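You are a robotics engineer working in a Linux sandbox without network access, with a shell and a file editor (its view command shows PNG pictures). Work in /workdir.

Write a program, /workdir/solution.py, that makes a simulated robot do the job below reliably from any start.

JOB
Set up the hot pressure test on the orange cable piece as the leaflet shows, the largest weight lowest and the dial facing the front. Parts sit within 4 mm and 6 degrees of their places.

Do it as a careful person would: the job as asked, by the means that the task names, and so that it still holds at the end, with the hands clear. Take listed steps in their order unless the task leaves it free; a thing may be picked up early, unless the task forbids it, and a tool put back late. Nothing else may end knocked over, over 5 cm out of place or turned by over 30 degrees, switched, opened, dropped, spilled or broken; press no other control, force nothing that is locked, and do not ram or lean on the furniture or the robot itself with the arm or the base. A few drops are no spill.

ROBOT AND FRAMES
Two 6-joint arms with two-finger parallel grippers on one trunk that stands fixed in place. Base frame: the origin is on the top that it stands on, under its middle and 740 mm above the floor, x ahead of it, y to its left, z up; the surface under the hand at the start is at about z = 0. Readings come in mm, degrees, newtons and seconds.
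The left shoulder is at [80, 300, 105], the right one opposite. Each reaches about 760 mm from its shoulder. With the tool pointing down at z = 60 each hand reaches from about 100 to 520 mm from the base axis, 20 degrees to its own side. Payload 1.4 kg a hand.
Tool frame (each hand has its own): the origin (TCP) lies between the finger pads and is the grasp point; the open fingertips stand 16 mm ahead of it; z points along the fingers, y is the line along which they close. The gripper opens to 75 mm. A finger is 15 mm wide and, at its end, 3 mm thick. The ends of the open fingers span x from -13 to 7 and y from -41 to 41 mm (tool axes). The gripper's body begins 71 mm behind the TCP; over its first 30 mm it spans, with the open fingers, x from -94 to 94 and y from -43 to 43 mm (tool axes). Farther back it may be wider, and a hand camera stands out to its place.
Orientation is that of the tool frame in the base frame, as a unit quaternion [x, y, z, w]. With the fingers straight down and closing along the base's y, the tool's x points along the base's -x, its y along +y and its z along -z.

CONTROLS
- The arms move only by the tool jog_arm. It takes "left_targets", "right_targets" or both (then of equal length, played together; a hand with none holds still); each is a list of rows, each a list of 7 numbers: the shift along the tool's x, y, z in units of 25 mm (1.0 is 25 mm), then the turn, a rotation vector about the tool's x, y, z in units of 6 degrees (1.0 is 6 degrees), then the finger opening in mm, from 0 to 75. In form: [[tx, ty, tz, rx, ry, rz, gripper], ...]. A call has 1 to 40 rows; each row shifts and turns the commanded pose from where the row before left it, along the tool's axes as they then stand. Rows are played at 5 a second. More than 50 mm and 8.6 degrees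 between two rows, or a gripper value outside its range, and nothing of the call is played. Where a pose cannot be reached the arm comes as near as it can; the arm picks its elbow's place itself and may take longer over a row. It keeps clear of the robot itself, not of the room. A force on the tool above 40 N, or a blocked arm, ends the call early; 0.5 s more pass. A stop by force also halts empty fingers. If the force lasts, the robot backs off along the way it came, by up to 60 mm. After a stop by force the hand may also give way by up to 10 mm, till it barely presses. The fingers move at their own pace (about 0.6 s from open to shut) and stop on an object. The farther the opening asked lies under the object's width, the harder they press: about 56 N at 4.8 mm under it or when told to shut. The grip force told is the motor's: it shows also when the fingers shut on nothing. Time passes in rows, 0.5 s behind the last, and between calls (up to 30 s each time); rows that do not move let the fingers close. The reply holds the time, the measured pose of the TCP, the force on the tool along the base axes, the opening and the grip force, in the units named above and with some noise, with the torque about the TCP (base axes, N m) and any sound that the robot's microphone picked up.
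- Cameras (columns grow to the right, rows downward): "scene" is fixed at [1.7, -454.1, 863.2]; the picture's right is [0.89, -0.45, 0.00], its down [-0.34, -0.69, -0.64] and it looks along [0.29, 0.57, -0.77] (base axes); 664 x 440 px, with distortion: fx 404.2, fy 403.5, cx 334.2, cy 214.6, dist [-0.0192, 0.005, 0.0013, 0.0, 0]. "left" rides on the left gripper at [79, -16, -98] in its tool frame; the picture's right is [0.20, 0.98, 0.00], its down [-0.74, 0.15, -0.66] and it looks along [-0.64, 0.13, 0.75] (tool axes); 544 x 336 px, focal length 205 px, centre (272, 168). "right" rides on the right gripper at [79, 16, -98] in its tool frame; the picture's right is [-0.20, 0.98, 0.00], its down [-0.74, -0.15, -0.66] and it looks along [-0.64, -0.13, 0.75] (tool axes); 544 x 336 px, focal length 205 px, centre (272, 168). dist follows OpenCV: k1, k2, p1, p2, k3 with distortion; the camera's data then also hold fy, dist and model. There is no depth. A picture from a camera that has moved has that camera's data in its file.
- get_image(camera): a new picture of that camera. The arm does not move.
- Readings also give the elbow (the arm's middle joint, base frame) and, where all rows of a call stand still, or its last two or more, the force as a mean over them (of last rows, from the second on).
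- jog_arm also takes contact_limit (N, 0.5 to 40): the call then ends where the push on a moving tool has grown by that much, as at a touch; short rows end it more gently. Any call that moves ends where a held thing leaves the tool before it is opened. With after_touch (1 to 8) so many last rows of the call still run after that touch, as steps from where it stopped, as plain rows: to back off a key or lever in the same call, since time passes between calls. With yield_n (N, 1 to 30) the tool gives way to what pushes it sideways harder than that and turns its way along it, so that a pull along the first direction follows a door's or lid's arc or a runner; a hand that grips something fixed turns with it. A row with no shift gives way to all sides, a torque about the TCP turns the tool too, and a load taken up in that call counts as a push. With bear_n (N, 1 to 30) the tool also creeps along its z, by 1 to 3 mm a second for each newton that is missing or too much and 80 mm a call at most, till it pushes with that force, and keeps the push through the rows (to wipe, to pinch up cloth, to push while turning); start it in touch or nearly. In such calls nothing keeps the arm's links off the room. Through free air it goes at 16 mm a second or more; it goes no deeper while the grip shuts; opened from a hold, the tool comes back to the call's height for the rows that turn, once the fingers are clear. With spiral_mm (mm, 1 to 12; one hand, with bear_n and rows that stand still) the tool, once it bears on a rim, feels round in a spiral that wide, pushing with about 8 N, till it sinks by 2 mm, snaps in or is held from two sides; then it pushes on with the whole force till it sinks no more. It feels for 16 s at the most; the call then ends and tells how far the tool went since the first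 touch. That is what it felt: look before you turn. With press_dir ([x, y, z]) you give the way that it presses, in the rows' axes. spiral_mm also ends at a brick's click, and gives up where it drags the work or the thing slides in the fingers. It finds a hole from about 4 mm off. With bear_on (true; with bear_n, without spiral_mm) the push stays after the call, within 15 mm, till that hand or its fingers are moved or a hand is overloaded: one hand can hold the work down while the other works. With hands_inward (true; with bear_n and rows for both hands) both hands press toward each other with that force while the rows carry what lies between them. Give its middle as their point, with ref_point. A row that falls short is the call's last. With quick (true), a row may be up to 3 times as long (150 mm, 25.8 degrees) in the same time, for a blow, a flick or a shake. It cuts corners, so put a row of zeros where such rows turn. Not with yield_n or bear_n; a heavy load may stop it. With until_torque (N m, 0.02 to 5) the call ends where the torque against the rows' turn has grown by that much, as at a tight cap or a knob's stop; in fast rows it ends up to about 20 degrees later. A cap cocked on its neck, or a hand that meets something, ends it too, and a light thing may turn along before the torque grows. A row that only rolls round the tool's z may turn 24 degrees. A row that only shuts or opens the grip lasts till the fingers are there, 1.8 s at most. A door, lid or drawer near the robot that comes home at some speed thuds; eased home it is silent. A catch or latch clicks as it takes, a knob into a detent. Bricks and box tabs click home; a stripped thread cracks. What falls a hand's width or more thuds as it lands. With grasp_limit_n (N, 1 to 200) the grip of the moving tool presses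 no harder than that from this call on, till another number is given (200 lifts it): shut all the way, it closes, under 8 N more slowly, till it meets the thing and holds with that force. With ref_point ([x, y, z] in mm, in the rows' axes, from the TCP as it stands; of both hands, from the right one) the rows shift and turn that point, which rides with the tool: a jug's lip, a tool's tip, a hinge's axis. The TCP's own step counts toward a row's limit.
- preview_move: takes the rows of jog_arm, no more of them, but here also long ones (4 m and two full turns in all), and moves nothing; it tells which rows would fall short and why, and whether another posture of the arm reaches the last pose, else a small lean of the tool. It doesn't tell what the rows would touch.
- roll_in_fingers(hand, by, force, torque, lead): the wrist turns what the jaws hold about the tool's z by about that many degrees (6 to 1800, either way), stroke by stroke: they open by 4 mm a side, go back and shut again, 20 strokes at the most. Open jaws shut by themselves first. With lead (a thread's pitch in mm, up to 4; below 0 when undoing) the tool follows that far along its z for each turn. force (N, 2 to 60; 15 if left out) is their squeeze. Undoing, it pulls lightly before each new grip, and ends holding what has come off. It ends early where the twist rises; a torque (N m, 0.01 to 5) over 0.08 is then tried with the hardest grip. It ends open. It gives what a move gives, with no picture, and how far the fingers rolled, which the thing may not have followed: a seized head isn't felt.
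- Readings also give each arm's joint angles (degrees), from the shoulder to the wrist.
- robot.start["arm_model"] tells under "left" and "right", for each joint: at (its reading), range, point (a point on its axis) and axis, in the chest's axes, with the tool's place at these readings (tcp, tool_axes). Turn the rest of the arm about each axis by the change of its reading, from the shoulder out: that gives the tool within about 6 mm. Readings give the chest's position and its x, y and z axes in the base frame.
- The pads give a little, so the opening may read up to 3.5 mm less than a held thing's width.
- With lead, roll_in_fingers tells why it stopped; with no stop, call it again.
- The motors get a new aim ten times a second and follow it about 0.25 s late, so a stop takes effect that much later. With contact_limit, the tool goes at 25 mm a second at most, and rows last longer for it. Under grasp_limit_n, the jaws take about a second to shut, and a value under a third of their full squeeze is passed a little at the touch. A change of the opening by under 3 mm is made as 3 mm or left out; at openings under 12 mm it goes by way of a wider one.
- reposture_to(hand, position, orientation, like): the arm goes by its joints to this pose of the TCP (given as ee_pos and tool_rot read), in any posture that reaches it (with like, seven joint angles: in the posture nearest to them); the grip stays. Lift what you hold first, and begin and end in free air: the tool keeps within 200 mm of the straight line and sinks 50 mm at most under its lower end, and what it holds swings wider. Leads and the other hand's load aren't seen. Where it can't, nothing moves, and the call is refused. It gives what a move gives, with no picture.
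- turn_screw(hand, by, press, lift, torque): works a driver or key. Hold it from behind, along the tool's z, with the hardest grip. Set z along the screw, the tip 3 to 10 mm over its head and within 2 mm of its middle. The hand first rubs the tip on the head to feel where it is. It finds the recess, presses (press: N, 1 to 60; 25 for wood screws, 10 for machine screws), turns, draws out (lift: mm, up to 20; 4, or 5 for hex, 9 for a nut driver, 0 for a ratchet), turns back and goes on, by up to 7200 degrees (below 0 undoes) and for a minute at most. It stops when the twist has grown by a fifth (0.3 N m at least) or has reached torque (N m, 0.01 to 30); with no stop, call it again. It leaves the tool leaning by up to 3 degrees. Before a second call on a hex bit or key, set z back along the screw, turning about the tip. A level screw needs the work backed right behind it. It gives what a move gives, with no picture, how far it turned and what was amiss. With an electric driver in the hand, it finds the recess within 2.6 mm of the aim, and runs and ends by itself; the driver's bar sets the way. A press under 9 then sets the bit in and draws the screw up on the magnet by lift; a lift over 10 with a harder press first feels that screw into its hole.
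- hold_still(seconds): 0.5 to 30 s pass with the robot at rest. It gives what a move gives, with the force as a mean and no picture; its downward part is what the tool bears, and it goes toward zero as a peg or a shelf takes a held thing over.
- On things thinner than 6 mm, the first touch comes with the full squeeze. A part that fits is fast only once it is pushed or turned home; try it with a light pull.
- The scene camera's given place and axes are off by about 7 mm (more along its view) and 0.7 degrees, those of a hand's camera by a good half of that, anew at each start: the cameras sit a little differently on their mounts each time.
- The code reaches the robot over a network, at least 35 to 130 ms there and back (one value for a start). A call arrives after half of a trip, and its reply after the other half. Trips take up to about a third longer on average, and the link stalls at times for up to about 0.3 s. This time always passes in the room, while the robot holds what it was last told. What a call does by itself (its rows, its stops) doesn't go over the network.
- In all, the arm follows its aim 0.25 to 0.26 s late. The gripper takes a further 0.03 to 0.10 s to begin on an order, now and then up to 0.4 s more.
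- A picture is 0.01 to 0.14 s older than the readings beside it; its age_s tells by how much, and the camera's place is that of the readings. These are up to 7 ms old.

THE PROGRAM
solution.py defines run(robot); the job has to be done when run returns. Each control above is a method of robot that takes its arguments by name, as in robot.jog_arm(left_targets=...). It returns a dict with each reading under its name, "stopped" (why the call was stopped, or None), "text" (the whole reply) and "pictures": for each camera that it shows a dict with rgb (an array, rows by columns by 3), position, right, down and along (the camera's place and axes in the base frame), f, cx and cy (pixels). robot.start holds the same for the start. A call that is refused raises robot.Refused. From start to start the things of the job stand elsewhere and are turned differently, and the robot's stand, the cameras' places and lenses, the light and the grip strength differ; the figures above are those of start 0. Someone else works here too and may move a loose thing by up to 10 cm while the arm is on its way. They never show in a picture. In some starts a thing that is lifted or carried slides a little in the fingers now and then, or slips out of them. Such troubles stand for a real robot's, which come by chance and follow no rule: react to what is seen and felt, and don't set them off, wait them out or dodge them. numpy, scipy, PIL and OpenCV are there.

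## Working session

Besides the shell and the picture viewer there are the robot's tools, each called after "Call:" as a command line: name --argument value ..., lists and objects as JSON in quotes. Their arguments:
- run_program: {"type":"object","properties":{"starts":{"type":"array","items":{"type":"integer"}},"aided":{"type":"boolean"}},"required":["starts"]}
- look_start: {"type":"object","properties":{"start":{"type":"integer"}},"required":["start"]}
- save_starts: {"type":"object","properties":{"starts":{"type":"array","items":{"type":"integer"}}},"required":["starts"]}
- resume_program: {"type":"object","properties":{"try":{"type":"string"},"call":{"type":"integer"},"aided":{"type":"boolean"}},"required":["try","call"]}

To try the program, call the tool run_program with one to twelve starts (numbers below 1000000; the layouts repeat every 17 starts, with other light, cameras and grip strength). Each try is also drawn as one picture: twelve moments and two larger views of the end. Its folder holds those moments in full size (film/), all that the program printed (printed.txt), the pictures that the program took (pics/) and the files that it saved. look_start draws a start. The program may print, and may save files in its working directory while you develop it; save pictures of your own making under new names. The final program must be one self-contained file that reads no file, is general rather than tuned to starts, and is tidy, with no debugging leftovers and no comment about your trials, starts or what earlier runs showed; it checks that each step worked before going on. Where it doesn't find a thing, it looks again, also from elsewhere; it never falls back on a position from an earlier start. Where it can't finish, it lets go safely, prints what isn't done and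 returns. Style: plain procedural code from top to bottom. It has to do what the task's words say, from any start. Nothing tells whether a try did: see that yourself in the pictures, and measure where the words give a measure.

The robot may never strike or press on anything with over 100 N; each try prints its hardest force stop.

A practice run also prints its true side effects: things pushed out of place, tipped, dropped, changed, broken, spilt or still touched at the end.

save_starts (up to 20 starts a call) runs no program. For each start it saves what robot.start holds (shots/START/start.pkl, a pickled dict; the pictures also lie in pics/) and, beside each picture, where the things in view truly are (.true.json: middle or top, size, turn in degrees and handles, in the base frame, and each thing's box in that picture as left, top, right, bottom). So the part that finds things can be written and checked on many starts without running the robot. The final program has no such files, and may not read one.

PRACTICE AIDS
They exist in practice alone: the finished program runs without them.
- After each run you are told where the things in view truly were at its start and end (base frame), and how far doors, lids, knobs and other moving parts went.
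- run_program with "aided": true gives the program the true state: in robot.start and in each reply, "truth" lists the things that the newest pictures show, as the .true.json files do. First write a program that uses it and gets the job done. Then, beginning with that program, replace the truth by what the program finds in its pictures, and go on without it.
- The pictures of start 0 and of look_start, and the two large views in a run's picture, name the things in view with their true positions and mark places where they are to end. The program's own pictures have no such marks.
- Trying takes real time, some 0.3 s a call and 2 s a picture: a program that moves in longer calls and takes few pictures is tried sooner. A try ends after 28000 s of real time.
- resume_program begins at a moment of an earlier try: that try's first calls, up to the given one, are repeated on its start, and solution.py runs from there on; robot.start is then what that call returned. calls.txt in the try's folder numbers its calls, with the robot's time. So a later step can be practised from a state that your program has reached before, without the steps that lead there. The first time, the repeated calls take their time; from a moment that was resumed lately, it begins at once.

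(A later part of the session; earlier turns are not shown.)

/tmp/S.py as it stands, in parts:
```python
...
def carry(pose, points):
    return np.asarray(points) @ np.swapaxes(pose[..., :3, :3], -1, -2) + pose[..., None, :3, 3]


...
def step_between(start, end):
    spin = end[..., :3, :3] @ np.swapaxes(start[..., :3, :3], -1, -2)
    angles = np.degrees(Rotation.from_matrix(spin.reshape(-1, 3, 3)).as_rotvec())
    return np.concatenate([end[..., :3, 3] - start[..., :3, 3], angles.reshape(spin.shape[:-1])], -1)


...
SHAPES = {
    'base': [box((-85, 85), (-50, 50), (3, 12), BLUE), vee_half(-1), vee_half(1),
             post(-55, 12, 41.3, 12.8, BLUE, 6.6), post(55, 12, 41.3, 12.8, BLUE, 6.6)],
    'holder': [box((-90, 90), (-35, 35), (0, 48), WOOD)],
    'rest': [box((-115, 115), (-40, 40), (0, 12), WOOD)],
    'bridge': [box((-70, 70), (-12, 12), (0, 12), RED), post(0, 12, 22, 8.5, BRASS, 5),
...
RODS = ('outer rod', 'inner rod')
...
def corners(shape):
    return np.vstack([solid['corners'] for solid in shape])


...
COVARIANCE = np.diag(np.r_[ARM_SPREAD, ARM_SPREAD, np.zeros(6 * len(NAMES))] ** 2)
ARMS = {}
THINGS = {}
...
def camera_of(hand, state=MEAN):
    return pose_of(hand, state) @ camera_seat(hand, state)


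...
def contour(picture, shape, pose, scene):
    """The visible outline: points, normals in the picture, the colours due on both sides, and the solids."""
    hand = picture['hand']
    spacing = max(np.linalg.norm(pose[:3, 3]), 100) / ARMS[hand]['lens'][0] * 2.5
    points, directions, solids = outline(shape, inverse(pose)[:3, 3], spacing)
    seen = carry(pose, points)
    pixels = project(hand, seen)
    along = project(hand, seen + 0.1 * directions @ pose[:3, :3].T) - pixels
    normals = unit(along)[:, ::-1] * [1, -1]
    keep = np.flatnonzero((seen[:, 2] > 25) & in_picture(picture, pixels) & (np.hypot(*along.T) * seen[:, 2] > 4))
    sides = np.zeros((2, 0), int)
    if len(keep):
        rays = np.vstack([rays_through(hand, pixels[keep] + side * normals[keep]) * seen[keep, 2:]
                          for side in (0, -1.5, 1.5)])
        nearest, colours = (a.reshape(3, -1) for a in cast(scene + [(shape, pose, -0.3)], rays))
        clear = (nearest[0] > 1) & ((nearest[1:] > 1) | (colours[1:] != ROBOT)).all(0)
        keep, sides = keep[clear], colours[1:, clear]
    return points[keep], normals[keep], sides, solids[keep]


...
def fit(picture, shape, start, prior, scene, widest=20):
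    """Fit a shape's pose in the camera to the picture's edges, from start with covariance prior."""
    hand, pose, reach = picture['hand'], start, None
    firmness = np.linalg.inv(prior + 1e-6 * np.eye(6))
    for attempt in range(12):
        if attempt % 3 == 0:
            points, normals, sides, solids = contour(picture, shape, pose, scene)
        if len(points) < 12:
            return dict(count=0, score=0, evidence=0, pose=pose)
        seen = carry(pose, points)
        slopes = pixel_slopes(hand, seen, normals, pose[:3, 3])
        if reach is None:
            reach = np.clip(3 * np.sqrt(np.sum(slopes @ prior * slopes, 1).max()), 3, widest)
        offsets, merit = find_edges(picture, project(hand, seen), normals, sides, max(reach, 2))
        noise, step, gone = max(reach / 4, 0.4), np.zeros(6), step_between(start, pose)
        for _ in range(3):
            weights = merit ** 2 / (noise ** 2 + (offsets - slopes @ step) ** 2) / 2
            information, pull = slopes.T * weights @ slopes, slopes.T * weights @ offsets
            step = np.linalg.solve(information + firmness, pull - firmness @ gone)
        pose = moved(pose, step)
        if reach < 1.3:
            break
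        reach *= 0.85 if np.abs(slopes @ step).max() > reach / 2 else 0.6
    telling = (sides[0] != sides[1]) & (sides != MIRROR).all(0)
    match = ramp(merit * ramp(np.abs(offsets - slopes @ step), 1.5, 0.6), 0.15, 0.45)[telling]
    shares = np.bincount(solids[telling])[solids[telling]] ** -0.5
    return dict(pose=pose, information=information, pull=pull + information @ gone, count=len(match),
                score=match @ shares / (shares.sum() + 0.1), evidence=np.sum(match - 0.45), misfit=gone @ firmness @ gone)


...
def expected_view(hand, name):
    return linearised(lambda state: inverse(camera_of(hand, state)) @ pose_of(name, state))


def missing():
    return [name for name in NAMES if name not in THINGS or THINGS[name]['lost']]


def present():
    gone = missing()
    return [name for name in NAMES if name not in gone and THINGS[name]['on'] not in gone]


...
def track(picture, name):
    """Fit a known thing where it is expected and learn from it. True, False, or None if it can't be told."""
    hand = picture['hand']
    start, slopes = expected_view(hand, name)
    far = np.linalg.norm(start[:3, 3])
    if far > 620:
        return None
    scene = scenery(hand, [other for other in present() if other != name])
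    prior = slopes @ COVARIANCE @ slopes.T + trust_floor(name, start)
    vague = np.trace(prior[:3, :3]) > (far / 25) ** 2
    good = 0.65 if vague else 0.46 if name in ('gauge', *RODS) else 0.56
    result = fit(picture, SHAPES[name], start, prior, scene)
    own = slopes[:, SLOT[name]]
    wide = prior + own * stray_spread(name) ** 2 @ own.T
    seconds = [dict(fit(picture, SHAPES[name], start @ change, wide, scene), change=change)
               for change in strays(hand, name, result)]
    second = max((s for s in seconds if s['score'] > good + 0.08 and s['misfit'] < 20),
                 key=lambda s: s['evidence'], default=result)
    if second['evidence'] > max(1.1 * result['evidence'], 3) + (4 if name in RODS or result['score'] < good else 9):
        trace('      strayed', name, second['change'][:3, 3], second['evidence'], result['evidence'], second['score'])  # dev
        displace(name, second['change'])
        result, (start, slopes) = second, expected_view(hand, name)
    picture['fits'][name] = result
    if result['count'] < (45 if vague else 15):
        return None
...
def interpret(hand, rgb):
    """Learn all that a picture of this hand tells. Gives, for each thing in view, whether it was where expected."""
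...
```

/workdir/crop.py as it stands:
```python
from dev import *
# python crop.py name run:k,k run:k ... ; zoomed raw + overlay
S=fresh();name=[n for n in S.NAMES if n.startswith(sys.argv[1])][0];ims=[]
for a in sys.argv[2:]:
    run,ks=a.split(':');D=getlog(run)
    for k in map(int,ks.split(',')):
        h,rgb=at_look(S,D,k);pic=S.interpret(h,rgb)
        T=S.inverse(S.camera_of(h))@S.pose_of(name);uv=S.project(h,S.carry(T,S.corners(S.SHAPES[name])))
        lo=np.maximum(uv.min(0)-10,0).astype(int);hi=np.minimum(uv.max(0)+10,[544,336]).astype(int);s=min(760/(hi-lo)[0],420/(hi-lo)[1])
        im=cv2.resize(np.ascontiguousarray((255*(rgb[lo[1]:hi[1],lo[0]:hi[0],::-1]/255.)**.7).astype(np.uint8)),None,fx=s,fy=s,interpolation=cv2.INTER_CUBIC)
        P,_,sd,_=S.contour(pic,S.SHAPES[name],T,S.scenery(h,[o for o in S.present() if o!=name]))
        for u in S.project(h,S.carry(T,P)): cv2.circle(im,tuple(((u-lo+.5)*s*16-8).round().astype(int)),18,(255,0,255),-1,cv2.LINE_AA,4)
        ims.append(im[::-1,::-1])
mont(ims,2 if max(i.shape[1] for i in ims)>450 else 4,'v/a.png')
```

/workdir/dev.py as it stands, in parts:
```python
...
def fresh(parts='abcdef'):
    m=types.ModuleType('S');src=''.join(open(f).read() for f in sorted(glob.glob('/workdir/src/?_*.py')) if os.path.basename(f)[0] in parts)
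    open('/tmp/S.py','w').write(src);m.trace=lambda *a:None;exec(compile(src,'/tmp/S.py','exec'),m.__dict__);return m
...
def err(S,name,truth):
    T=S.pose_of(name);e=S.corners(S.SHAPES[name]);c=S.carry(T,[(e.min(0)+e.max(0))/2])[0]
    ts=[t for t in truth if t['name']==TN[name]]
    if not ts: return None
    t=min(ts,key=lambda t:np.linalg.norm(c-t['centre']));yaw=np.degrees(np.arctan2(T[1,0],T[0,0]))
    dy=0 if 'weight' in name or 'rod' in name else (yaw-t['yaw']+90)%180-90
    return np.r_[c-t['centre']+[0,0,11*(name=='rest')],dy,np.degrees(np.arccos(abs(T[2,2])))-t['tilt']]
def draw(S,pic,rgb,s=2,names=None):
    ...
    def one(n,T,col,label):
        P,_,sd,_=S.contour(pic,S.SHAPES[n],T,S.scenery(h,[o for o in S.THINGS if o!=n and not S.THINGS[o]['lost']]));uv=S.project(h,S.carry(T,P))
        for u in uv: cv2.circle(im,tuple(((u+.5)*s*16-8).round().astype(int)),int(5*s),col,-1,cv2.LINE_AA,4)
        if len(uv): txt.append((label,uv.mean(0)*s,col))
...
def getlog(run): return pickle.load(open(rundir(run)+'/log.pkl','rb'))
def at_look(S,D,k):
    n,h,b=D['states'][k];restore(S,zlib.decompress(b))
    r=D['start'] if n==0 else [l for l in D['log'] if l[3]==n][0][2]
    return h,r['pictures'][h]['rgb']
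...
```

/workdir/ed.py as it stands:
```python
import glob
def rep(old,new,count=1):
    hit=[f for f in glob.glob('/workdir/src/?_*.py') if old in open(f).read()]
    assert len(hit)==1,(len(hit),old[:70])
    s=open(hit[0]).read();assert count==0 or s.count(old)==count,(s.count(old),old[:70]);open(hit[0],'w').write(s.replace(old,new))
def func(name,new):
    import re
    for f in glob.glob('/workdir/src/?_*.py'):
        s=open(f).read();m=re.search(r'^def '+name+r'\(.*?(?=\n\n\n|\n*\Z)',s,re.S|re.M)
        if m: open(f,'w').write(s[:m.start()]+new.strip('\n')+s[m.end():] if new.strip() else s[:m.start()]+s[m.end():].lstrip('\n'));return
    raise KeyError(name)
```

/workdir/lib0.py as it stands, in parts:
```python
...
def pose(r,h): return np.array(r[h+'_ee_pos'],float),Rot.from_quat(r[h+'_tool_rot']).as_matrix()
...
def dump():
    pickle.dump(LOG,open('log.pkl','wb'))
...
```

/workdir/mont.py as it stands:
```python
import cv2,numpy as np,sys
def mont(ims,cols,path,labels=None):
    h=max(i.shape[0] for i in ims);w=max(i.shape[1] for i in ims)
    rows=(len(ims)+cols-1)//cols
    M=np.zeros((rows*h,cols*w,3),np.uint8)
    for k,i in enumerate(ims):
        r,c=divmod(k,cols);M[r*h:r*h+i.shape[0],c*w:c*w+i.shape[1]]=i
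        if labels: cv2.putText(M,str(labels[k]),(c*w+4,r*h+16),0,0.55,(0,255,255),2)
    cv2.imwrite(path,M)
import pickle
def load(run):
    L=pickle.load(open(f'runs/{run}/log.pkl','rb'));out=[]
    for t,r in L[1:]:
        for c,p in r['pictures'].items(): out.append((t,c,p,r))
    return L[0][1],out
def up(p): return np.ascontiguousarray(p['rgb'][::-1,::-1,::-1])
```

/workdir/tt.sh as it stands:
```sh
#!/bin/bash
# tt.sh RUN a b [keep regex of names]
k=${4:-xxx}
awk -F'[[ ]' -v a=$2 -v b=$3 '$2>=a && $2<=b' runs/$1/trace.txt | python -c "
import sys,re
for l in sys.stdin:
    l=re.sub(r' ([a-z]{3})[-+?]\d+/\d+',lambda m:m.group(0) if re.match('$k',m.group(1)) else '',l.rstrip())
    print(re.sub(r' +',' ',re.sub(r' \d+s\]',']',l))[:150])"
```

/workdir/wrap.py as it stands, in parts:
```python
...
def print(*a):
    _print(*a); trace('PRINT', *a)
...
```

```bash
cd /workdir; export OMP_NUM_THREADS=1; cat > a.py <<'E'
from dev import *
S=fresh();D=getlog('020_start59');S.trace=print
h,rgb=at_look(S,D,16)
T,sl=S.expected_view(h,'medium weight');print('sd',np.sqrt(np.diag(sl@S.COVARIANCE@sl.T)))
f=S.fit
def fit(p,shape,start,prior,scene,w=20):
    r=f(p,shape,start,prior,scene,w)
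    if r['count']: print([n for n in S.NAMES if S.SHAPES[n] is shape][0],'%.2f %d mis %.1f'%(r['score'],r['count'],r['misfit']),S.step_between(start,r['pose']).round(1),np.sqrt(np.diag(prior)).round(1)[:3])
    return r
S.fit=fit;p=S.interpret(h,rgb);cv2.imwrite('v/a.png',draw(S,p,rgb,2))
E
python a.py | head -30
```

```text
sd [2.76 3.   4.12 0.84 2.55 0.84]
base 0.71 172 mis 13.8 [ 1.   2.3 -9.9 -0.1 -0.1 -1.3] [2.8 3.5 4. ]
base 0.72 177 mis 9.6 [  0.9   2.6 -12.9   0.3  -0.9  -1.6] [7.5 3.7 8. ]
base 0.57 164 mis 19.1 [ -8.2  -2.  -30.1  -0.7   1.5   0.1] [7.5 3.7 8. ]
base 0.72 175 mis 19.9 [ -5.5   0.9 -29.1   0.3  -0.8  -1.5] [7.5 3.7 8. ]
base 0.71 176 mis 6.9 [ 7.7  4.5  3.1  0.2 -0.8 -1.4] [7.5 3.7 8. ]
base 0.44 181 mis 9.4 [12.   7.   0.7 -0.9  1.6 -0.5] [7.5 3.7 8. ]
holder 0.99 48 mis 2.4 [-1.9  1.6  2.3  0.4 -0.6  0.7] [2.1 1.9 4.3]
rest 0.81 36 mis 11.1 [ 2.7  1.1  3.3 -0.5  0.4  0.3] [1.7 1.7 1.8]
bridge 0.62 113 mis 14.4 [ 0.9  3.8  0.6  1.4 -0.3  0.1] [0.9 1.3 1.5]
bridge 0.85 107 mis 4.8 [-2.4  3.6  7.8  1.3 -0.1  0.1] [7.  2.  7.1]
bridge 0.43 110 mis 6.4 [16.2 -0.8  6.5  0.4 -1.7  0.1] [7.  2.  7.1]
bridge 0.86 106 mis 7.6 [14.3  0.4  2.3  1.4  0.1  0.1] [7.  2.  7.1]
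bridge 0.86 106 mis 14.4 [-19.1   6.8  13.4   1.3  -0.1   0.1] [7.  2.  7.1]
bridge 0.33 118 mis 3.7 [ 2.4  2.2 12.3  0.4 -0.7  0.2] [7.  2.  7.1]
      strayed bridge [18.  0.  0.] 53.94390761262211 24.081579316300573 0.8589168002624719
yoke 0.75 102 mis 2.4 [ 0.4  1.   0.6  0.2 -0.1 -0.1] [0.9 0.8 1.8]
yoke 0.78 95 mis 0.9 [-0.3  1.4  5.2 -0.2  0.4  1.4] [7.  2.6 7.2]
yoke 0.65 93 mis 12.1 [ 6.6  6.2 19.3  0.4 -1.5  1.9] [7.  2.6 7.2]
yoke 0.76 96 mis 6.7 [ 1.5  4.  16.8  0.2 -0.1  2.2] [7.  2.6 7.2]
yoke 0.77 98 mis 1.0 [-1.6 -1.  -6.7 -0.4  1.   1.2] [7.  2.6 7.2]
yoke 0.75 104 mis 4.6 [ -5.3  -3.  -13.7  -0.8   1.7  -0. ] [7.  2.6 7.2]
medium weight 0.11 68 mis 0.7 [ 0.2  0.7  0.3 -0.   0.3 -0.1] [0.8 0.9 1.6]
medium weight 0.99 66 mis 3.3 [-3.3  1.3 10.2  0.9 -0.4 -0. ] [7.  1.8 7.1]
      strayed medium weight [0. 0. 0.] 36.29999999999999 -22.76291658409425 0.9878405237086895
outer rod 0.55 36 mis 0.3 [-0.4 -0.   0.2 -0.   0.   0.4] [1.2 1.1 3.2]
outer rod 0.56 36 mis 0.2 [-0.2 -0.2  0.1 -0.   0.1  0.8] [1.6 3.2 3.4]
outer rod 0.35 38 mis 0.2 [-0.1  0.7 -0.2 -0.1  0.1  0.8] [1.6 3.2 3.4]
outer rod 0.35 40 mis 0.3 [-0.5 -1.3  0.5  0.1  0.1  0.8] [1.6 3.2 3.4]
outer rod 0.61 104 mis 2.4 [-1.   0.3  0.3  0.1  0.3 -0. ] [0.7 0.8 1.3]
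```

View /workdir/v/a.png

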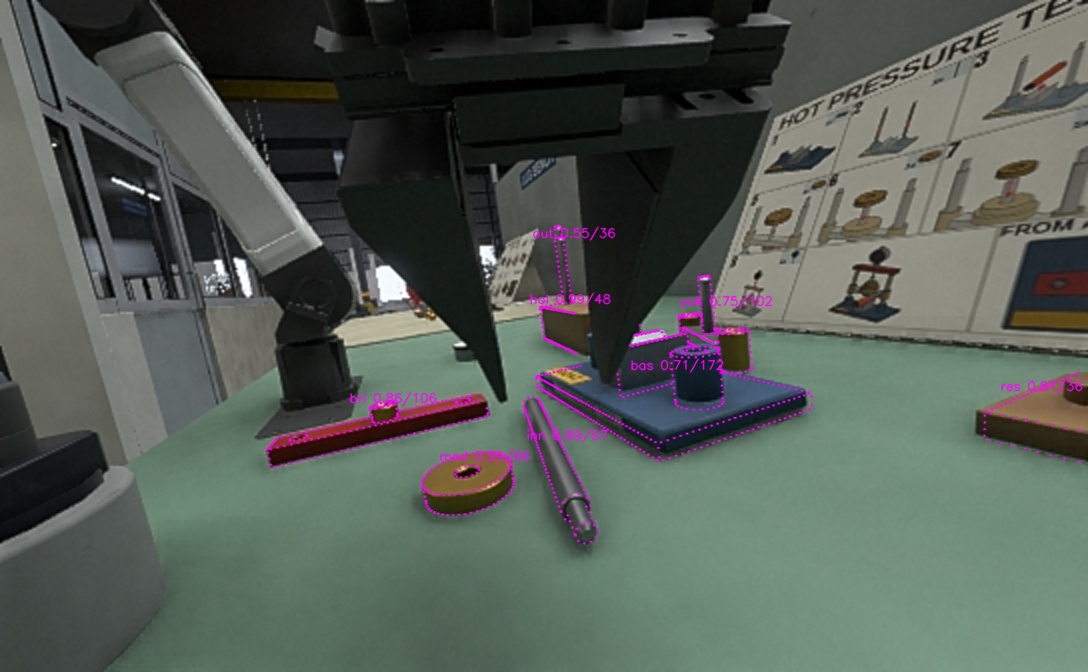

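```bash
cd /workdir; export OMP_NUM_THREADS=1; cp -r src src_020; sed -i "s#glob.glob('/workdir/src/?_\*.py')#glob.glob('/workdir/'+os.environ.get('SRC','src')+'/?_*.py')#" dev.py; cat > reg.py <<'E'
from dev import *
# reg.py tag part nparts runs... : per-look change of error against truth
tag,part,nparts=sys.argv[1],int(sys.argv[2]),int(sys.argv[3]);S=fresh();out=[]
runs=sorted(sum([glob.glob('runs/'+g) for g in sys.argv[4:]],[]))[part::nparts]
def errs(truth):
    E={}
    for n in S.present():
        e=err(S,n,truth)
        if e is not None: E[n]=np.linalg.norm(e[:3])
    return E
for run in runs:
    D=pickle.load(open(run+'/log.pkl','rb'));R={l[3]:l[2] for l in D['log']};last=None
    for k,(n,h,b) in enumerate(D['states'][:135]):
        if n==0: continue
        h,rgb=at_look(S,D,k);ev=[];S.trace=lambda *a:ev.append((a[0].strip(),a[1]))
        if S.missing() and k>14: continue
        tr=R[n]['truth'];a=errs(tr);on={m:t['on'] for m,t in S.THINGS.items()};t=time.time();p=S.interpret(h,rgb);t=time.time()-t;b=errs(tr)
        out.append(dict(run=run[5:],k=k,h=h,a=a,b=b,ev=ev,on=on,t=t,seen=p['seen'],sc={m:(f['score'],f['count']) for m,f in p['fits'].items()}))
pickle.dump(out,open(f'/tmp/reg_{tag}_{part}.pkl','wb'))
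E
cat > regs.py <<'E'
import sys,pickle,glob,numpy as np,collections
for tag in sys.argv[1].split(','):
    O=sum([pickle.load(open(f,'rb')) for f in sorted(glob.glob(f'/tmp/reg_{tag}_*.pkl'))],[]);bad=[];good=0;C=collections.Counter();E=collections.defaultdict(list)
    for o in O:
        for n in o['a']:
            kind='held' if o['on'][n] in('left','right') else 'base' if o['on'][n]=='base' else 'top'
            if n in o['b']:
                d=o['b'][n]-o['a'][n]
                if d>4: bad.append('%s:%d%s %s %s %.0f>%.0f'%(o['run'].replace('_start','/'),o['k'],o['h'][0],n[:3],kind,o['a'][n],o['b'][n]));C['bad '+kind]+=1
                if d<-4: C['good '+kind]+=1
                if o['seen'].get(n): E[kind].append(min(o['b'][n],10))
                if o['a'][n]>12 and o['b'][n]>12 and o['seen'].get(n): C['kept '+kind]+=1
            else: C['lost ok' if o['a'][n]>8 else 'lost wrongly']+=1
        C['strays']+=sum(e[0]=='strayed' for e in o['ev']);C['new']+=len(set(o['b'])-set(o['a']));C['newbad']+=sum(o['b'][n]>25 for n in set(o['b'])-set(o['a']))
    print(tag,len(O),'t%.2f'%np.mean([o['t'] for o in O]),dict(sorted(C.items())),{k:(len(v),round(float(np.mean(v)),3)) for k,v in E.items()})
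    if len(sys.argv)>2: print(' | '.join(bad))
E
cat > reg.sh <<'E'
#!/bin/bash
# reg.sh tag srcdir
export OMP_NUM_THREADS=1 SRC=$2; cd /workdir; rm -f /tmp/reg_$1_*
python reg.py $1 0 2 '020_*' '019_start3[469]' '019_start4[34]' & python reg.py $1 1 2 '020_*' '019_start3[469]' '019_start4[34]'; wait; python regs.py $1 1
E
chmod +x reg.sh; time ./reg.sh old src_020
```

```text
Still running in the background as job /tmp/bash_jobs.1000/d810930a7096 (pid 7695).
```

```bash
cd /workdir; f() { ./tt.sh 020_start$1 0 999 "$3" | grep -v "^.* look [0-9]* [lr]$" | grep -B$4 "$2 did not go" | head -$5; echo; }; f 53 "large weight" 'lar|yok' 7 18; f 51 "medium weight" 'med|yok' 7 9; f 52 yoke 'yok|out|inn' 7 9; f 52 bridge 'bri|out|inn' 8 9; f 58 gauge 'gau|bri' 9 10
```

```text
[231] insert large weight merit 18.13 [0. 0.]
[233] look 71 r yok+67/121 lar+94/81
[233] over [-6.6 0.3 21.1 -1.3 0.4 0.2]
[238] look 72 r yok+62/124 lar+86/83
[238] over [ 0.9 0.1 6.9 -0.4 0.2 -0.2]
[244] lag [ 2.5 3.3 13.6] [2.8 3.4 4.1]
[245] lag [ 2.4 6.1 12.8] [-0.5 -2. 5.3]
[245] PRINT The large weight did not go in.
--
[249] look 74 r yok+69/126 lar+94/83
[249] over [ 0.4 0.2 27.7 0.2 0.1 0.2]
[251] strayed cable [ 0. 0.1 12. ] 11.53 -23.21 0.65
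[251] strayed base [-18. 0. 0.] 27.71 -31.04 0.68
[251] look 75 r yok+69/117 lar+87/85
[251] over [-1.3 -9.5 8.9 -0.1 0.3 -1.6]
[260] lag [ 1.5 2.6 14. ] [2.1 3. 4.8]
[260] PRINT The large weight did not go in.

[212] look 58 l yok+62/94 med+85/51
[212] over [-0.4 0.7 7.7 -0. 0.6 0.1]
[214] lag [ 0.2 -1.1 3.9] [-0.3 -1.9 0.3]
[215] lag [ 0.6 -0.9 -0.4] [0.1 0.1 2. ]
[216] strayed medium weight [ 2.7 -10.2 1.8] 7.67 3.15 0.69
[216] look 59 l yok+86/144 med+69/31
[216] down [-1.1 13.8 2.2 31.7 7.7 0.3] [0.1 0.1 2. ]
[216] PRINT The medium weight did not go in.

[139] look 39 r yok+70/451
[139] pick yoke off [ 0.2 -0.1 0. -0.1 0.1 -0. ] to go [-2. -0.6 0.1 0. 0.4 -0.2]
[144] gap 9.0 10
[146] look 40 r yok-20/449 out+98/34
[146] insert yoke merit 24.09 [0. 0.]
[148] look 41 r yok-22/432 out+75/29 inn+61/25
[148] over [-6.4 -2.7 12.8 -2. 1.6 1.1]
[148] PRINT The yoke did not go in.

[363] strayed bridge [ 0.4 0.4 -9. ] 87.41 -57.2 0.87
[363] look 92 l bri+87/180 out+85/36 inn+97/38
[363] down [ 6.9 -1.8 9.5 8.1 1.9 -5.3] [-0.5 -0.4 7.3]
[364] lag [ 6.7 -3.5 11.3] [ 1.3 -1.8 3.2]
[365] lag [ 5.9 -5.6 10.7] [-1.1 1.5 7.4]
[366] strayed bridge [15. 6. 0.8] 85.3 -58.59 0.74
[366] look 93 l bri+74/222 out+81/46 inn+94/43
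[366] down [ 5.8 -1.7 10.4 8.1 1.6 -2.4] [-1.1 1.5 7.4]
[366] PRINT The bridge did not go in.

[415] look 120 l bri+87/144 gau+53/266
[415] over [ 0.4 -0.4 7.2 -0.1 0.5 -0.1]
[422] lag [ 0.6 -0.4 2.4] [-0.3 -0.6 -0.1]
[423] look 121 r bri+89/100 gau+59/51
[423] entered [ 1. -0.8 2.6]
[424] lag [ 1. -0.8 2.4] [ 0.2 -0.1 0.1]
[425] strayed gauge [-0.1 -0. -9. ] 22.68 7.95 0.8
[425] look 122 r bri+87/63 gau+80/51
[425] down [ 11.9 -0.2 -8.1 -0.1 -7.3 -12.5] [ 0.2 -0.1 0.1]
[425] PRINT The gauge did not go in.
```

```bash
cd /workdir; export OMP_NUM_THREADS=1; cat /tmp/bash_jobs.1000/d810930a7096/stdout /tmp/bash_jobs.1000/d810930a7096/stderr; python crop.py yok 020_start52:39,40,41; cp v/a.png v/b.png;  python crop.py yok 020_start53:71,72,74,75
```

```text
old 1741 t0.63 {'bad base': 21, 'bad held': 12, 'bad top': 71, 'good base': 8, 'good held': 29, 'good top': 102, 'kept base': 48, 'kept held': 48, 'kept top': 553, 'lost ok': 13, 'lost wrongly': 46, 'new': 163, 'newbad': np.int64(5), 'strays': 195} {'top': (6426, 6.563), 'held': (862, 6.161), 'base': (2761, 6.128)}
019/34:3r res top 5>9 | 019/34:3r cab top 6>11 | 019/34:5l bas top 5>9 | 019/34:5l res top 6>12 | 019/34:16l inn held 1>18 | 019/34:48r cab top 11>16 | 019/34:64l res top 9>23 | 019/39:3r res top 12>24 | 019/39:8l bas top 2>6 | 019/39:8l med top 1>7 | 019/39:8l gau top 4>8 | 019/39:13r med top 3>9 | 019/39:13r gau top 6>10 | 019/39:38l inn held 8>21 | 019/39:46r inn top 10>35 | 019/44:4l yok top 3>9 | 019/44:4l gau top 7>11 | 020/52:2l bri top 2>18 | 020/52:5l bas top 4>10 | 020/52:5l hol top 6>13 | 020/52:5l bri top 3>8 | 020/52:5l gau top 18>25 | 020/52:5l out top 7>13 | 020/52:5l inn top 7>13 | 020/54:59r out top 7>32 | 020/54:62r bas top 8>12 | 020/54:62r inn base 7>11 | 020/54:66l out top 4>17 | 020/54:73l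 yok top 5>37 | 020/54:76l out held 2>15 | 020/54:80l out top 6>32 | 020/54:83l out top 11>25 | 020/54:118r res top 8>39 | 020/56:3r res top 10>14 | 020/56:27r out held 13>35 | 020/58:122r gau held 6>15 | 020/60:54l out held 5>10 | 020/62:22l inn held 3>34 | 019/36:4l hol top 12>22 | 019/36:4l gau top 4>12 | 019/36:4l out top 15>25 | 019/36:4l inn top 12>22 | 019/36:7r bri top 13>17 | 019/36:13l bas top 13>19 | 019/36:13l cab top 7>13 | 019/36:13l gau top 9>16 | 019/36:16l hol top 14>23 | 019/36:16l inn top 13>23 | 019/36:32l gau top 11>33 | 019/36:44l inn top 6>31 | 019/43:36r cab held 4>8 | 020/51:2l gau top 2>8 | 020/51:3r cab top 5>11 | 020/51:5l res top 9>13 | 020/51:5l cab top 11>15 | 020/51:6l bri top 2>7 | 020/53:10l cab top 7>14 | 020/53:29l inn held 5>18 | 020/53:69r bas top 4>17 | 020/53:69r cab base 3>17 | 020/53:69r yok base 3>16 | 020/53:69r out base 3>18 | 020/53:69r inn base 3>15 | 020/53:107r bas top 6>12 | 020/53:107r cab base 5>11 | 020/53:107r yok base 5>11 | 020/53:107r lar base 6>12 | 020/53:107r med base 5>11 | 020/53:107r sma base 5>11 | 020/53:107r out base 5>13 | 020/55:29l out held 12>20 | 020/55:69l bas top 7>14 | 020/55:69l cab base 7>13 | 020/55:69l yok base 7>14 | 020/55:69l lar base 6>13 | 020/55:69l out base 7>12 | 020/55:69l inn base 6>15 | 020/55:75r med top 6>11 | 020/57:2l bri top 2>6 | 020/57:3r res top 2>7 | 020/57:3r cab top 3>9 | 020/57:4r res top 7>14 | 020/57:4r cab top 9>14 | 020/57:4r yok top 5>12 | 020/57:23l inn held 3>32 | 020/57:56r bas top 4>10 | 020/57:56r cab base 4>10 | 020/57:56r yok base 4>10 | 020/57:56r out base 4>10 | 020/57:56r inn base 3>11 | 020/59:5l cab top 2>8 | 020/59:16r bri top 3>10 | 020/59:16r med top 3>12 | 020/59:16r inn top 2>14 | 020/59:17r inn top 14>27 | 020/59:19r inn top 2>6 | 020/61:5r hol top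 6>12 | 020/61:5r bri top 6>11 | 020/61:5r yok top 3>10 | 020/61:5r gau top 5>12 | 020/61:5r out top 6>12 | 020/61:5r inn top 7>13 | 020/61:27r inn held 9>22 | 020/61:107l bri base 4>17

real	10m59.693s
user	18m19.387s
sys	0m3.341s
```

View /workdir/v/a.png

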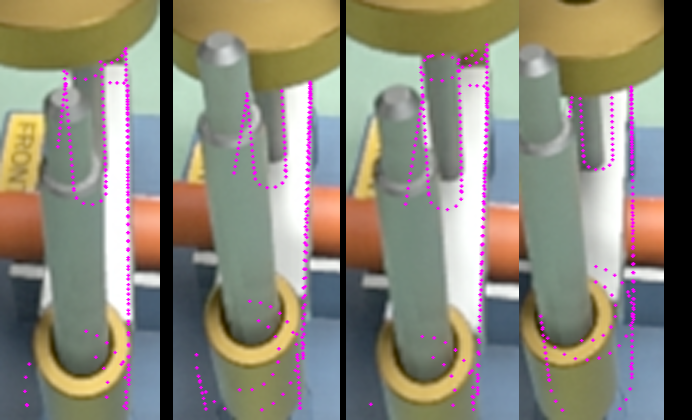

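```bash
cd /workdir; export OMP_NUM_THREADS=1; cat > fl.py <<'E'
from dev import *
# fl.py run:k ... list fits of base and draw
S=fresh();S.trace=lambda *a:print('  ',*[round(x,1) if isinstance(x,float) else x for x in a]);ims=[];f=S.fit
def fit(p,shape,start,prior,scene,w=20,**k):
    r=f(p,shape,start,prior,scene,w,**k)
    if r['count'] and shape is S.SHAPES['base']: print('   %.2f %d mis %.1f'%(r['score'],r['count'],r['misfit']),S.step_between(start,r['pose']).round(1),np.sqrt(np.diag(prior)).round(1)[:3])
    return r
S.fit=fit
for a in sys.argv[1:]:
    run,k=a.split(':');D=getlog(run);h,rgb=at_look(S,D,int(k));print(a,S.ARMS[h]['q'].round());p=S.interpret(h,rgb);ims.append(draw(S,p,rgb,1.4))
mont(ims,2,'v/a.png',sys.argv[1:])
E
python fl.py 020_start53:69 020_start53:107 020_start55:69 020_start57:56
```

```text
020_start53:69 [ 29.  -9. 138.  30.  -1.   5.]
   0.63 102 mis 1.4 [-0.5  0.8  0.2 -0.2  0.2  0.1] [0.9 0.9 1. ]
   0.73 104 mis 10.5 [-12.7  -1.4  -8.6  -0.8  -1.7   0.7] [7.  3.6 6.2]
   0.23 63 mis 0.5 [ 3.3  0.8  0.5  0.1  0.5 -0.3] [7.  3.6 6.2]
   0.70 104 mis 22.4 [-27.4  -2.2 -10.9  -1.   -1.7   1.4] [7.  3.6 6.2]
   0.72 104 mis 8.3 [ 3.7 -0.3 -4.9 -0.7 -1.7  0.6] [7.  3.6 6.2]
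   0.73 105 mis 16.9 [20.2  0.9 -1.1 -0.7 -1.8  0.4] [7.  3.6 6.2]
         strayed base [36.  0.  0.] 34.1 15.9 0.7
020_start53:107 [76. 42. 67. 41. -5. 12.]
   0.68 122 mis 5.2 [-0.8  0.4 -0.5 -0.1 -0.6  0. ] [0.6 0.7 0.7]
   0.75 120 mis 11.5 [ 4.5 -0.7 -5.4 -0.7 -2.  -0.5] [7.  2.8 6.5]
   0.12 238 mis 1.2 [ 7.2 -0.   1.2 -0.1 -0.  -0.1] [7.  2.8 6.5]
   0.75 122 mis 19.0 [ -6.1  -5.5 -19.1  -0.7  -2.   -0.5] [7.  2.8 6.5]
   0.20 107 mis 0.6 [ 5.4 -0.6 -0.5 -0.   0.5 -0.2] [7.  2.8 6.5]
   0.16 79 mis 0.7 [ 2.  -2.2 -4.8  0.   0.1 -0.1] [7.  2.8 6.5]
         strayed base [-18.   0.   0.] 39.5 25.3 0.8
020_start55:69 [-39.  -1. 131.   9.  -6.   2.]
   0.63 131 mis 4.6 [ 0.6  1.1 -0.4 -0.5 -0.2 -0.3] [0.7 0.7 0.9]
   0.71 128 mis 10.8 [-0.4  0.2 -8.8 -0.8 -2.  -0.1] [7.  1.8 6.9]
   0.47 96 mis 10.2 [-14.9  -3.5  -0.8   0.    4.4  -0.2] [7.  1.8 6.9]
   0.36 100 mis 2.8 [-2.8 -1.8 -8.8 -0.  -2.9  0.2] [7.  1.8 6.9]
   0.71 132 mis 12.7 [ 9.9  4.2  3.9 -0.7 -2.2 -0.2] [7.  1.8 6.9]
   0.36 182 mis 2.7 [ 4.7  0.6 -4.8 -0.7  2.4 -0.6] [7.  1.8 6.9]
         strayed base [18.  0.  0.] 30.5 19.1 0.7
020_start57:56 [ 30. -25. 147.  42.  18. -49.]
   0.68 105 mis 1.5 [-0.7  0.2 -0.2 -0.4  0.4 -0.2] [1.  1.1 1.4]
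   0.64 108 mis 1.1 [-4.7 -0.2  0.5  0.  -2.2  1.3] [7.1 3.6 6.3]
   0.76 107 mis 16.5 [-13.3 -10.6 -19.5  -1.   -0.6   1.1] [7.1 3.6 6.3]
   0.73 101 mis 6.2 [-8.5 -5.2 -8.6 -0.7 -1.3  1. ] [7.1 3.6 6.3]
   0.62 104 mis 4.6 [-0.5  5.  10.3  0.7 -2.8  1.6] [7.1 3.6 6.3]
   0.59 99 mis 16.4 [ 4.5 10.9 21.   1.2 -3.1  1.9] [7.1 3.6 6.3]
         strayed base [-36.   0.   0.] 42.2 25.6 0.8
```

View /workdir/v/a.png

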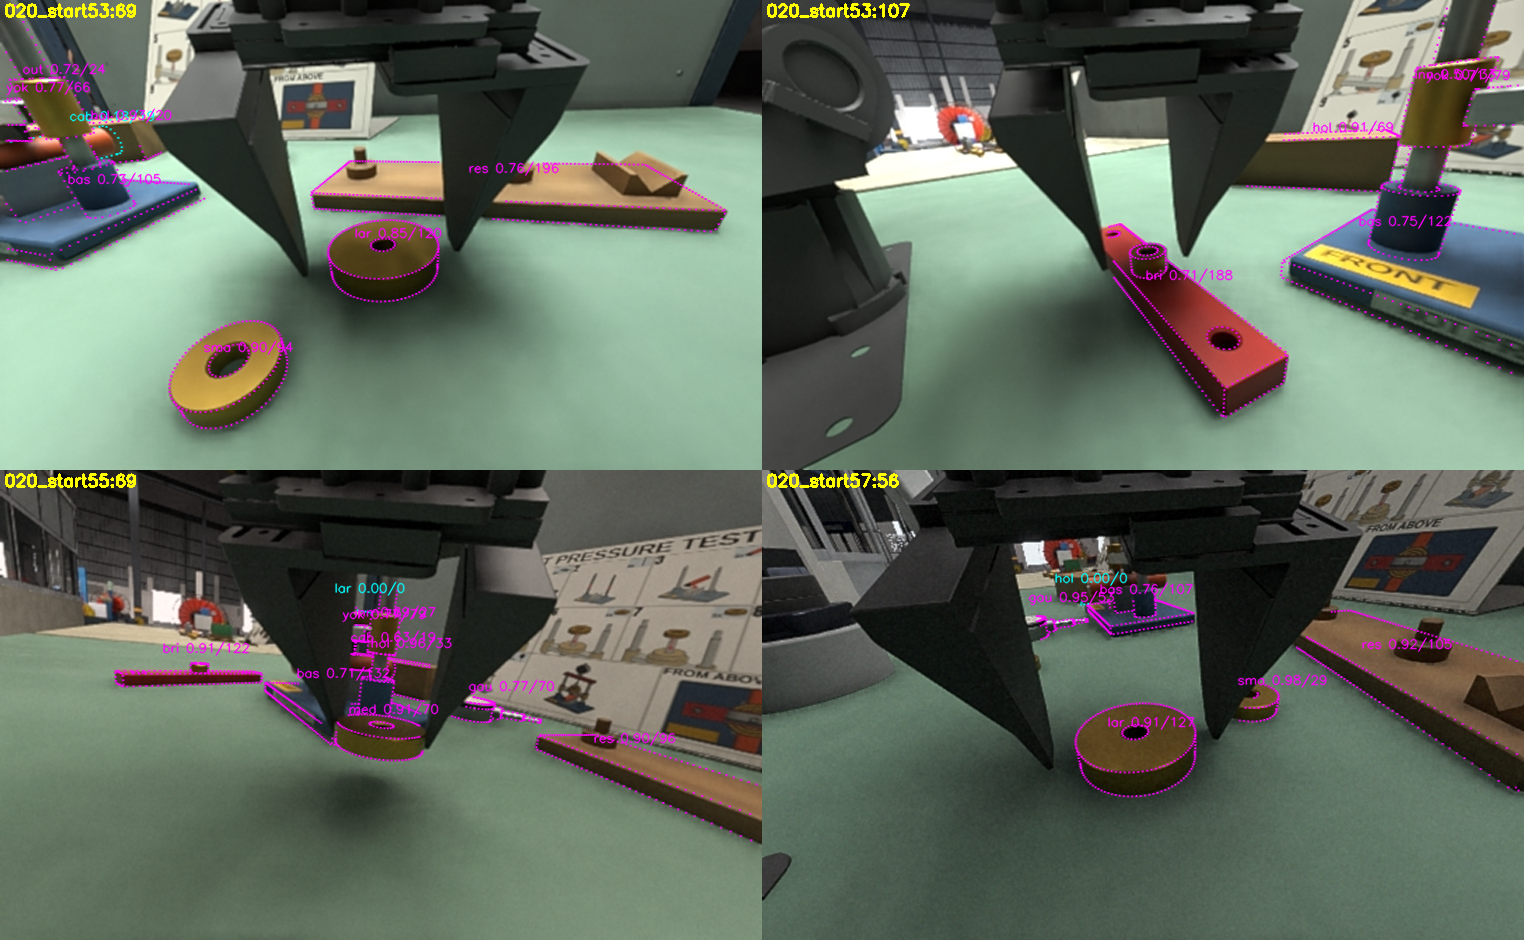

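```bash
cd /workdir; export OMP_NUM_THREADS=1; cat > e.py <<'E'
from ed import *
rep('''    """The visible outline: points, normals in the picture, the colours due on both sides, and the solids."""
    hand = picture['hand']
    spacing = max(np.linalg.norm(pose[:3, 3]), 100) / ARMS[hand]['lens'][0] * 2.5
''','''    """The visible outline: points, normals in the picture, the colours due on both sides, the solids,
    and the pixels that each point stands for."""
    hand = picture['hand']
    spacing = max(np.linalg.norm(carry(pose, corners(shape)).mean(0)), 100) / ARMS[hand]['lens'][0] * 2.5
''')
rep("""    return points[keep], normals[keep], sides, solids[keep]""","""    return points[keep], normals[keep], sides, solids[keep], np.hypot(*along[keep].T) * spacing / 0.1""")
rep("points, normals, sides, solids = contour(","points, normals, sides, solids, lengths = contour(")
rep("""    return dict(pose=pose, information=information, pull=pull + information @ gone, count=len(match),
                score=match @ shares / (shares.sum() + 0.1), evidence=np.sum(match - 0.45), misfit=gone @ firmness @ gone)""",
"""    return dict(pose=pose, information=information, pull=pull + information @ gone, count=len(match),
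                score=match @ shares / (shares.sum() + 0.1), evidence=(match - 0.45) @ lengths[telling] / 2.2,
                misfit=gone @ firmness @ gone)""")
rep("""    if far > 620:
        return None
""","""    # Seen from low down, the base's edge can't be told from its shadow.
    if far > 620 or (name == 'base' and camera_of(hand)[2, 3] < 0.4 * far):
        return None
""")
rep("""    second = max((s for s in seconds if s['score'] > good + 0.08 and s['misfit'] < 20),""",
"""    better = max(good + 0.08, result['score'] + (0.03 if name in RODS else 0.12))
    second = max((s for s in seconds if s['score'] > better and s['misfit'] < 20),""")
E
python e.py; sed -i 's/P,_,sd,_=S.contour/P,_,sd,*_=S.contour/' dev.py crop.py; cat > a.py <<'E'
from dev import *
S=fresh();f=S.fit
cases='019_start34:16 019_start39:38 020_start54:76 020_start56:27 020_start62:22 020_start53:29 020_start55:29 020_start57:23 020_start61:27 020_start59:17 020_start59:19 020_start54:59 020_start54:66 020_start54:80 019_start36:44 020_start58:122 020_start61:107 020_start54:73 020_start51:59'.split()
for c in cases:
    run,k=c.split(':');D=getlog(run);h,rgb=at_look(S,D,int(k));print(c,end=' ');S.trace=lambda *a:print(*[round(float(x),2) if isinstance(x,float) else x.strip() if isinstance(x,str) else x for x in a],end=' | ');p=S.interpret(h,rgb);print()
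E
python a.py
```

```text
019_start34:16 
019_start39:38 strayed inner rod [0. 0. 0.] 25.13 -1.5 0.98 | 
020_start54:76 strayed outer rod [ 0.  0. 18.] 51.03 36.57 0.9 | 
020_start56:27 
020_start62:22 strayed inner rod [ 0.  0. 36.] 17.95 12.13 0.83 | 
020_start53:29 strayed inner rod [ 0.  0. 36.] 10.3 5.42 0.67 | 
020_start55:29 strayed outer rod [0. 0. 0.] 27.77 -16.53 0.83 | 
020_start57:23 
020_start61:27 strayed inner rod [ 0.  0. 18.] 25.2 -10.63 0.93 | 
020_start59:17 
020_start59:19 strayed inner rod [0. 0. 0.] 44.8 36.81 0.86 | 
020_start54:59 strayed base [-18.   0.   0.] 31.25 0.31 0.73 | strayed outer rod [  0.   0. 117.] 38.83 0.34 0.6 | 
020_start54:66 
020_start54:80 strayed outer rod [  0.   0. 117.] 62.16 31.93 0.73 | 
019_start36:44 strayed inner rod [  0.   0. 117.] 29.06 -0.39 0.56 | 
020_start58:122 strayed gauge [-0.07 -0.02 -9.  ] 30.26 14.59 0.77 | 
020_start61:107 strayed bridge [ 0.01  0.25 12.  ] 115.7 -110.65 0.87 | 
020_start54:73 strayed yoke [0. 0. 0.] 13.26 1.34 0.67 | 
020_start51:59 strayed medium weight [0. 0. 0.] 7.44 2.72 0.65 | 
```

```bash
cd /workdir; export OMP_NUM_THREADS=1; python crop.py inn 019_start39:38 020_start62:22 020_start53:29 020_start61:27; cp v/a.png v/b.png; python crop.py out 020_start54:76,59,80 020_start55:29; python - <<'E'
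import cv2,numpy as np
a,b=cv2.imread('/workdir/v/b.png'),cv2.imread('/workdir/v/a.png');w=max(a.shape[1],b.shape[1])
p=lambda x:np.pad(x,((0,0),(0,w-x.shape[1]),(0,0)))
cv2.imwrite('/workdir/v/a.png',np.vstack([p(a),p(b)]))
E
```

```text
(no output)
```

View /workdir/v/a.png

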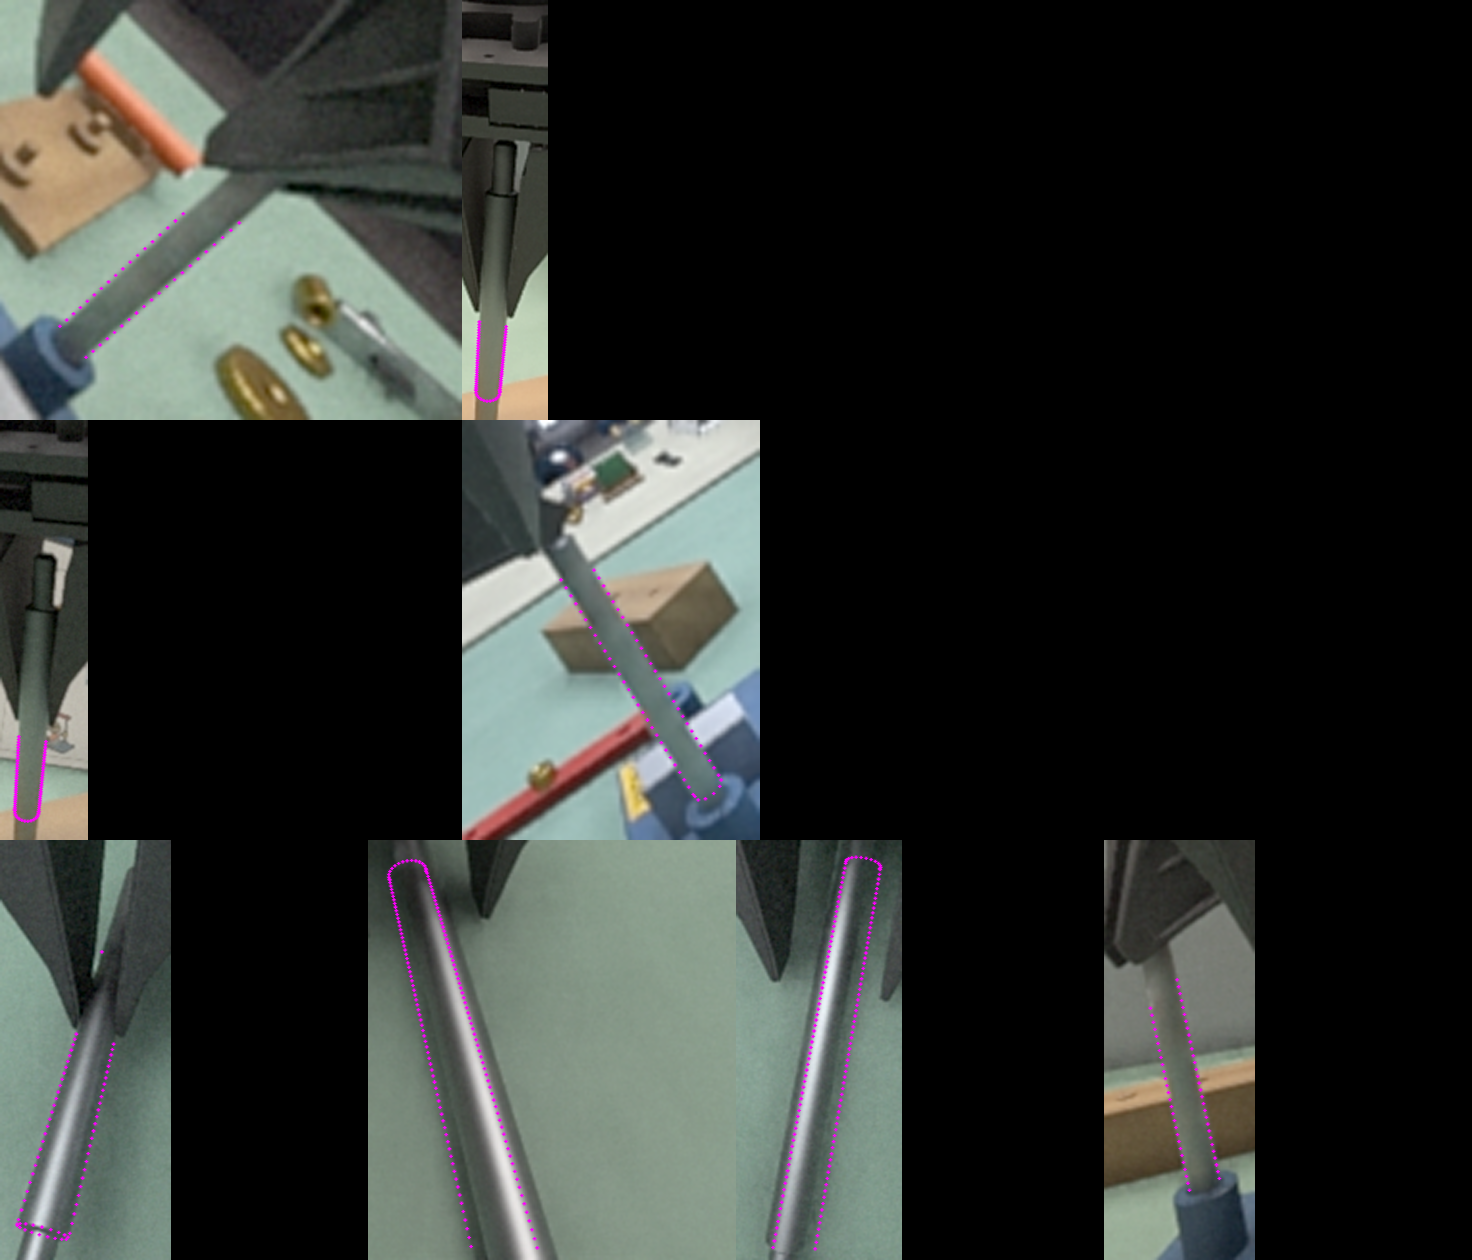

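```bash
cd /workdir; export OMP_NUM_THREADS=1; ./tt.sh 020_start61 355 999 'bri|gau|bas' | grep -v "seated? [^bg]" | tail -14; ./tt.sh 020_start52 0 999 'out|bas' | grep -E "strayed (outer|base)|seated. outer" | tail -6; python fl.py 020_start61:106 020_start61:107 | cut -c1-150
```

```text
[361] down [ 0.4 -1.2 0.8 0.2 -0.1 0.2] [-0.3 -0.2 1.7]
[365] strayed bridge [ 0. 0.2 12. ] 96.77 -89.2 0.88
[365] look 107 l bri+88/204 gau-27/218
[367] watch [ 52.7 -99.2 182.8] [ 0.7 -0.2 -0.7]
[368] look 108 l bri-10/121 gau+66/127
[369] watch [ -28. -110.4 278.3] [ 0.1 0.7 -0.7]
[370] look 109 r bas+68/122 bri+65/63 gau+71/80
[370] seated? gauge [-0.4 -0.6 -0.8 -0.4 -0.8 3. ]
[370] seated? gauge [-0.4 -0.6 -0.8 -0.4 -0.8 3. ]
[373] look 110 l bas+90/153 bri-9/101 gau+83/190
[375] seated? bridge [ 1.4 0.1 15. -4.7 -5.7 -1.3]
[375] seated? gauge [-0.6 -0.4 -0.5 0.1 -0.8 2.9]
[375] PRINT Not done: bridge not in place.
[375] end
[37] strayed outer rod [ 0. 0. -36.] 31.23 11.12 0.9
[58] seated? outer rod [-0.3 0.8 -0.2 0.3 0.4 0.1]
[58] seated? outer rod [-0.3 0.8 -0.2 0.3 0.4 0.1]
[363] strayed base [0. 0. 0.] 29.86 16.46 0.93
[368] strayed outer rod [-0.1 0. 12. ] 20.67 14.25 0.79
[449] seated? outer rod [ 0.5 -0. 9.9 0. 0.2 0. ]
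020_start61:106 [ 32.   2. 110.  54.  54.  58.]
   0.85 155 mis 0.2 [-0.3  0.1 -0.3 -0.1  0.  -0.1] [0.7 0.6 1.3]
020_start61:107 [-84. -41. 160. -27.  86.  51.]
         strayed bridge [ 0.01  0.25 12.  ] 115.7 -110.6 0.9
```

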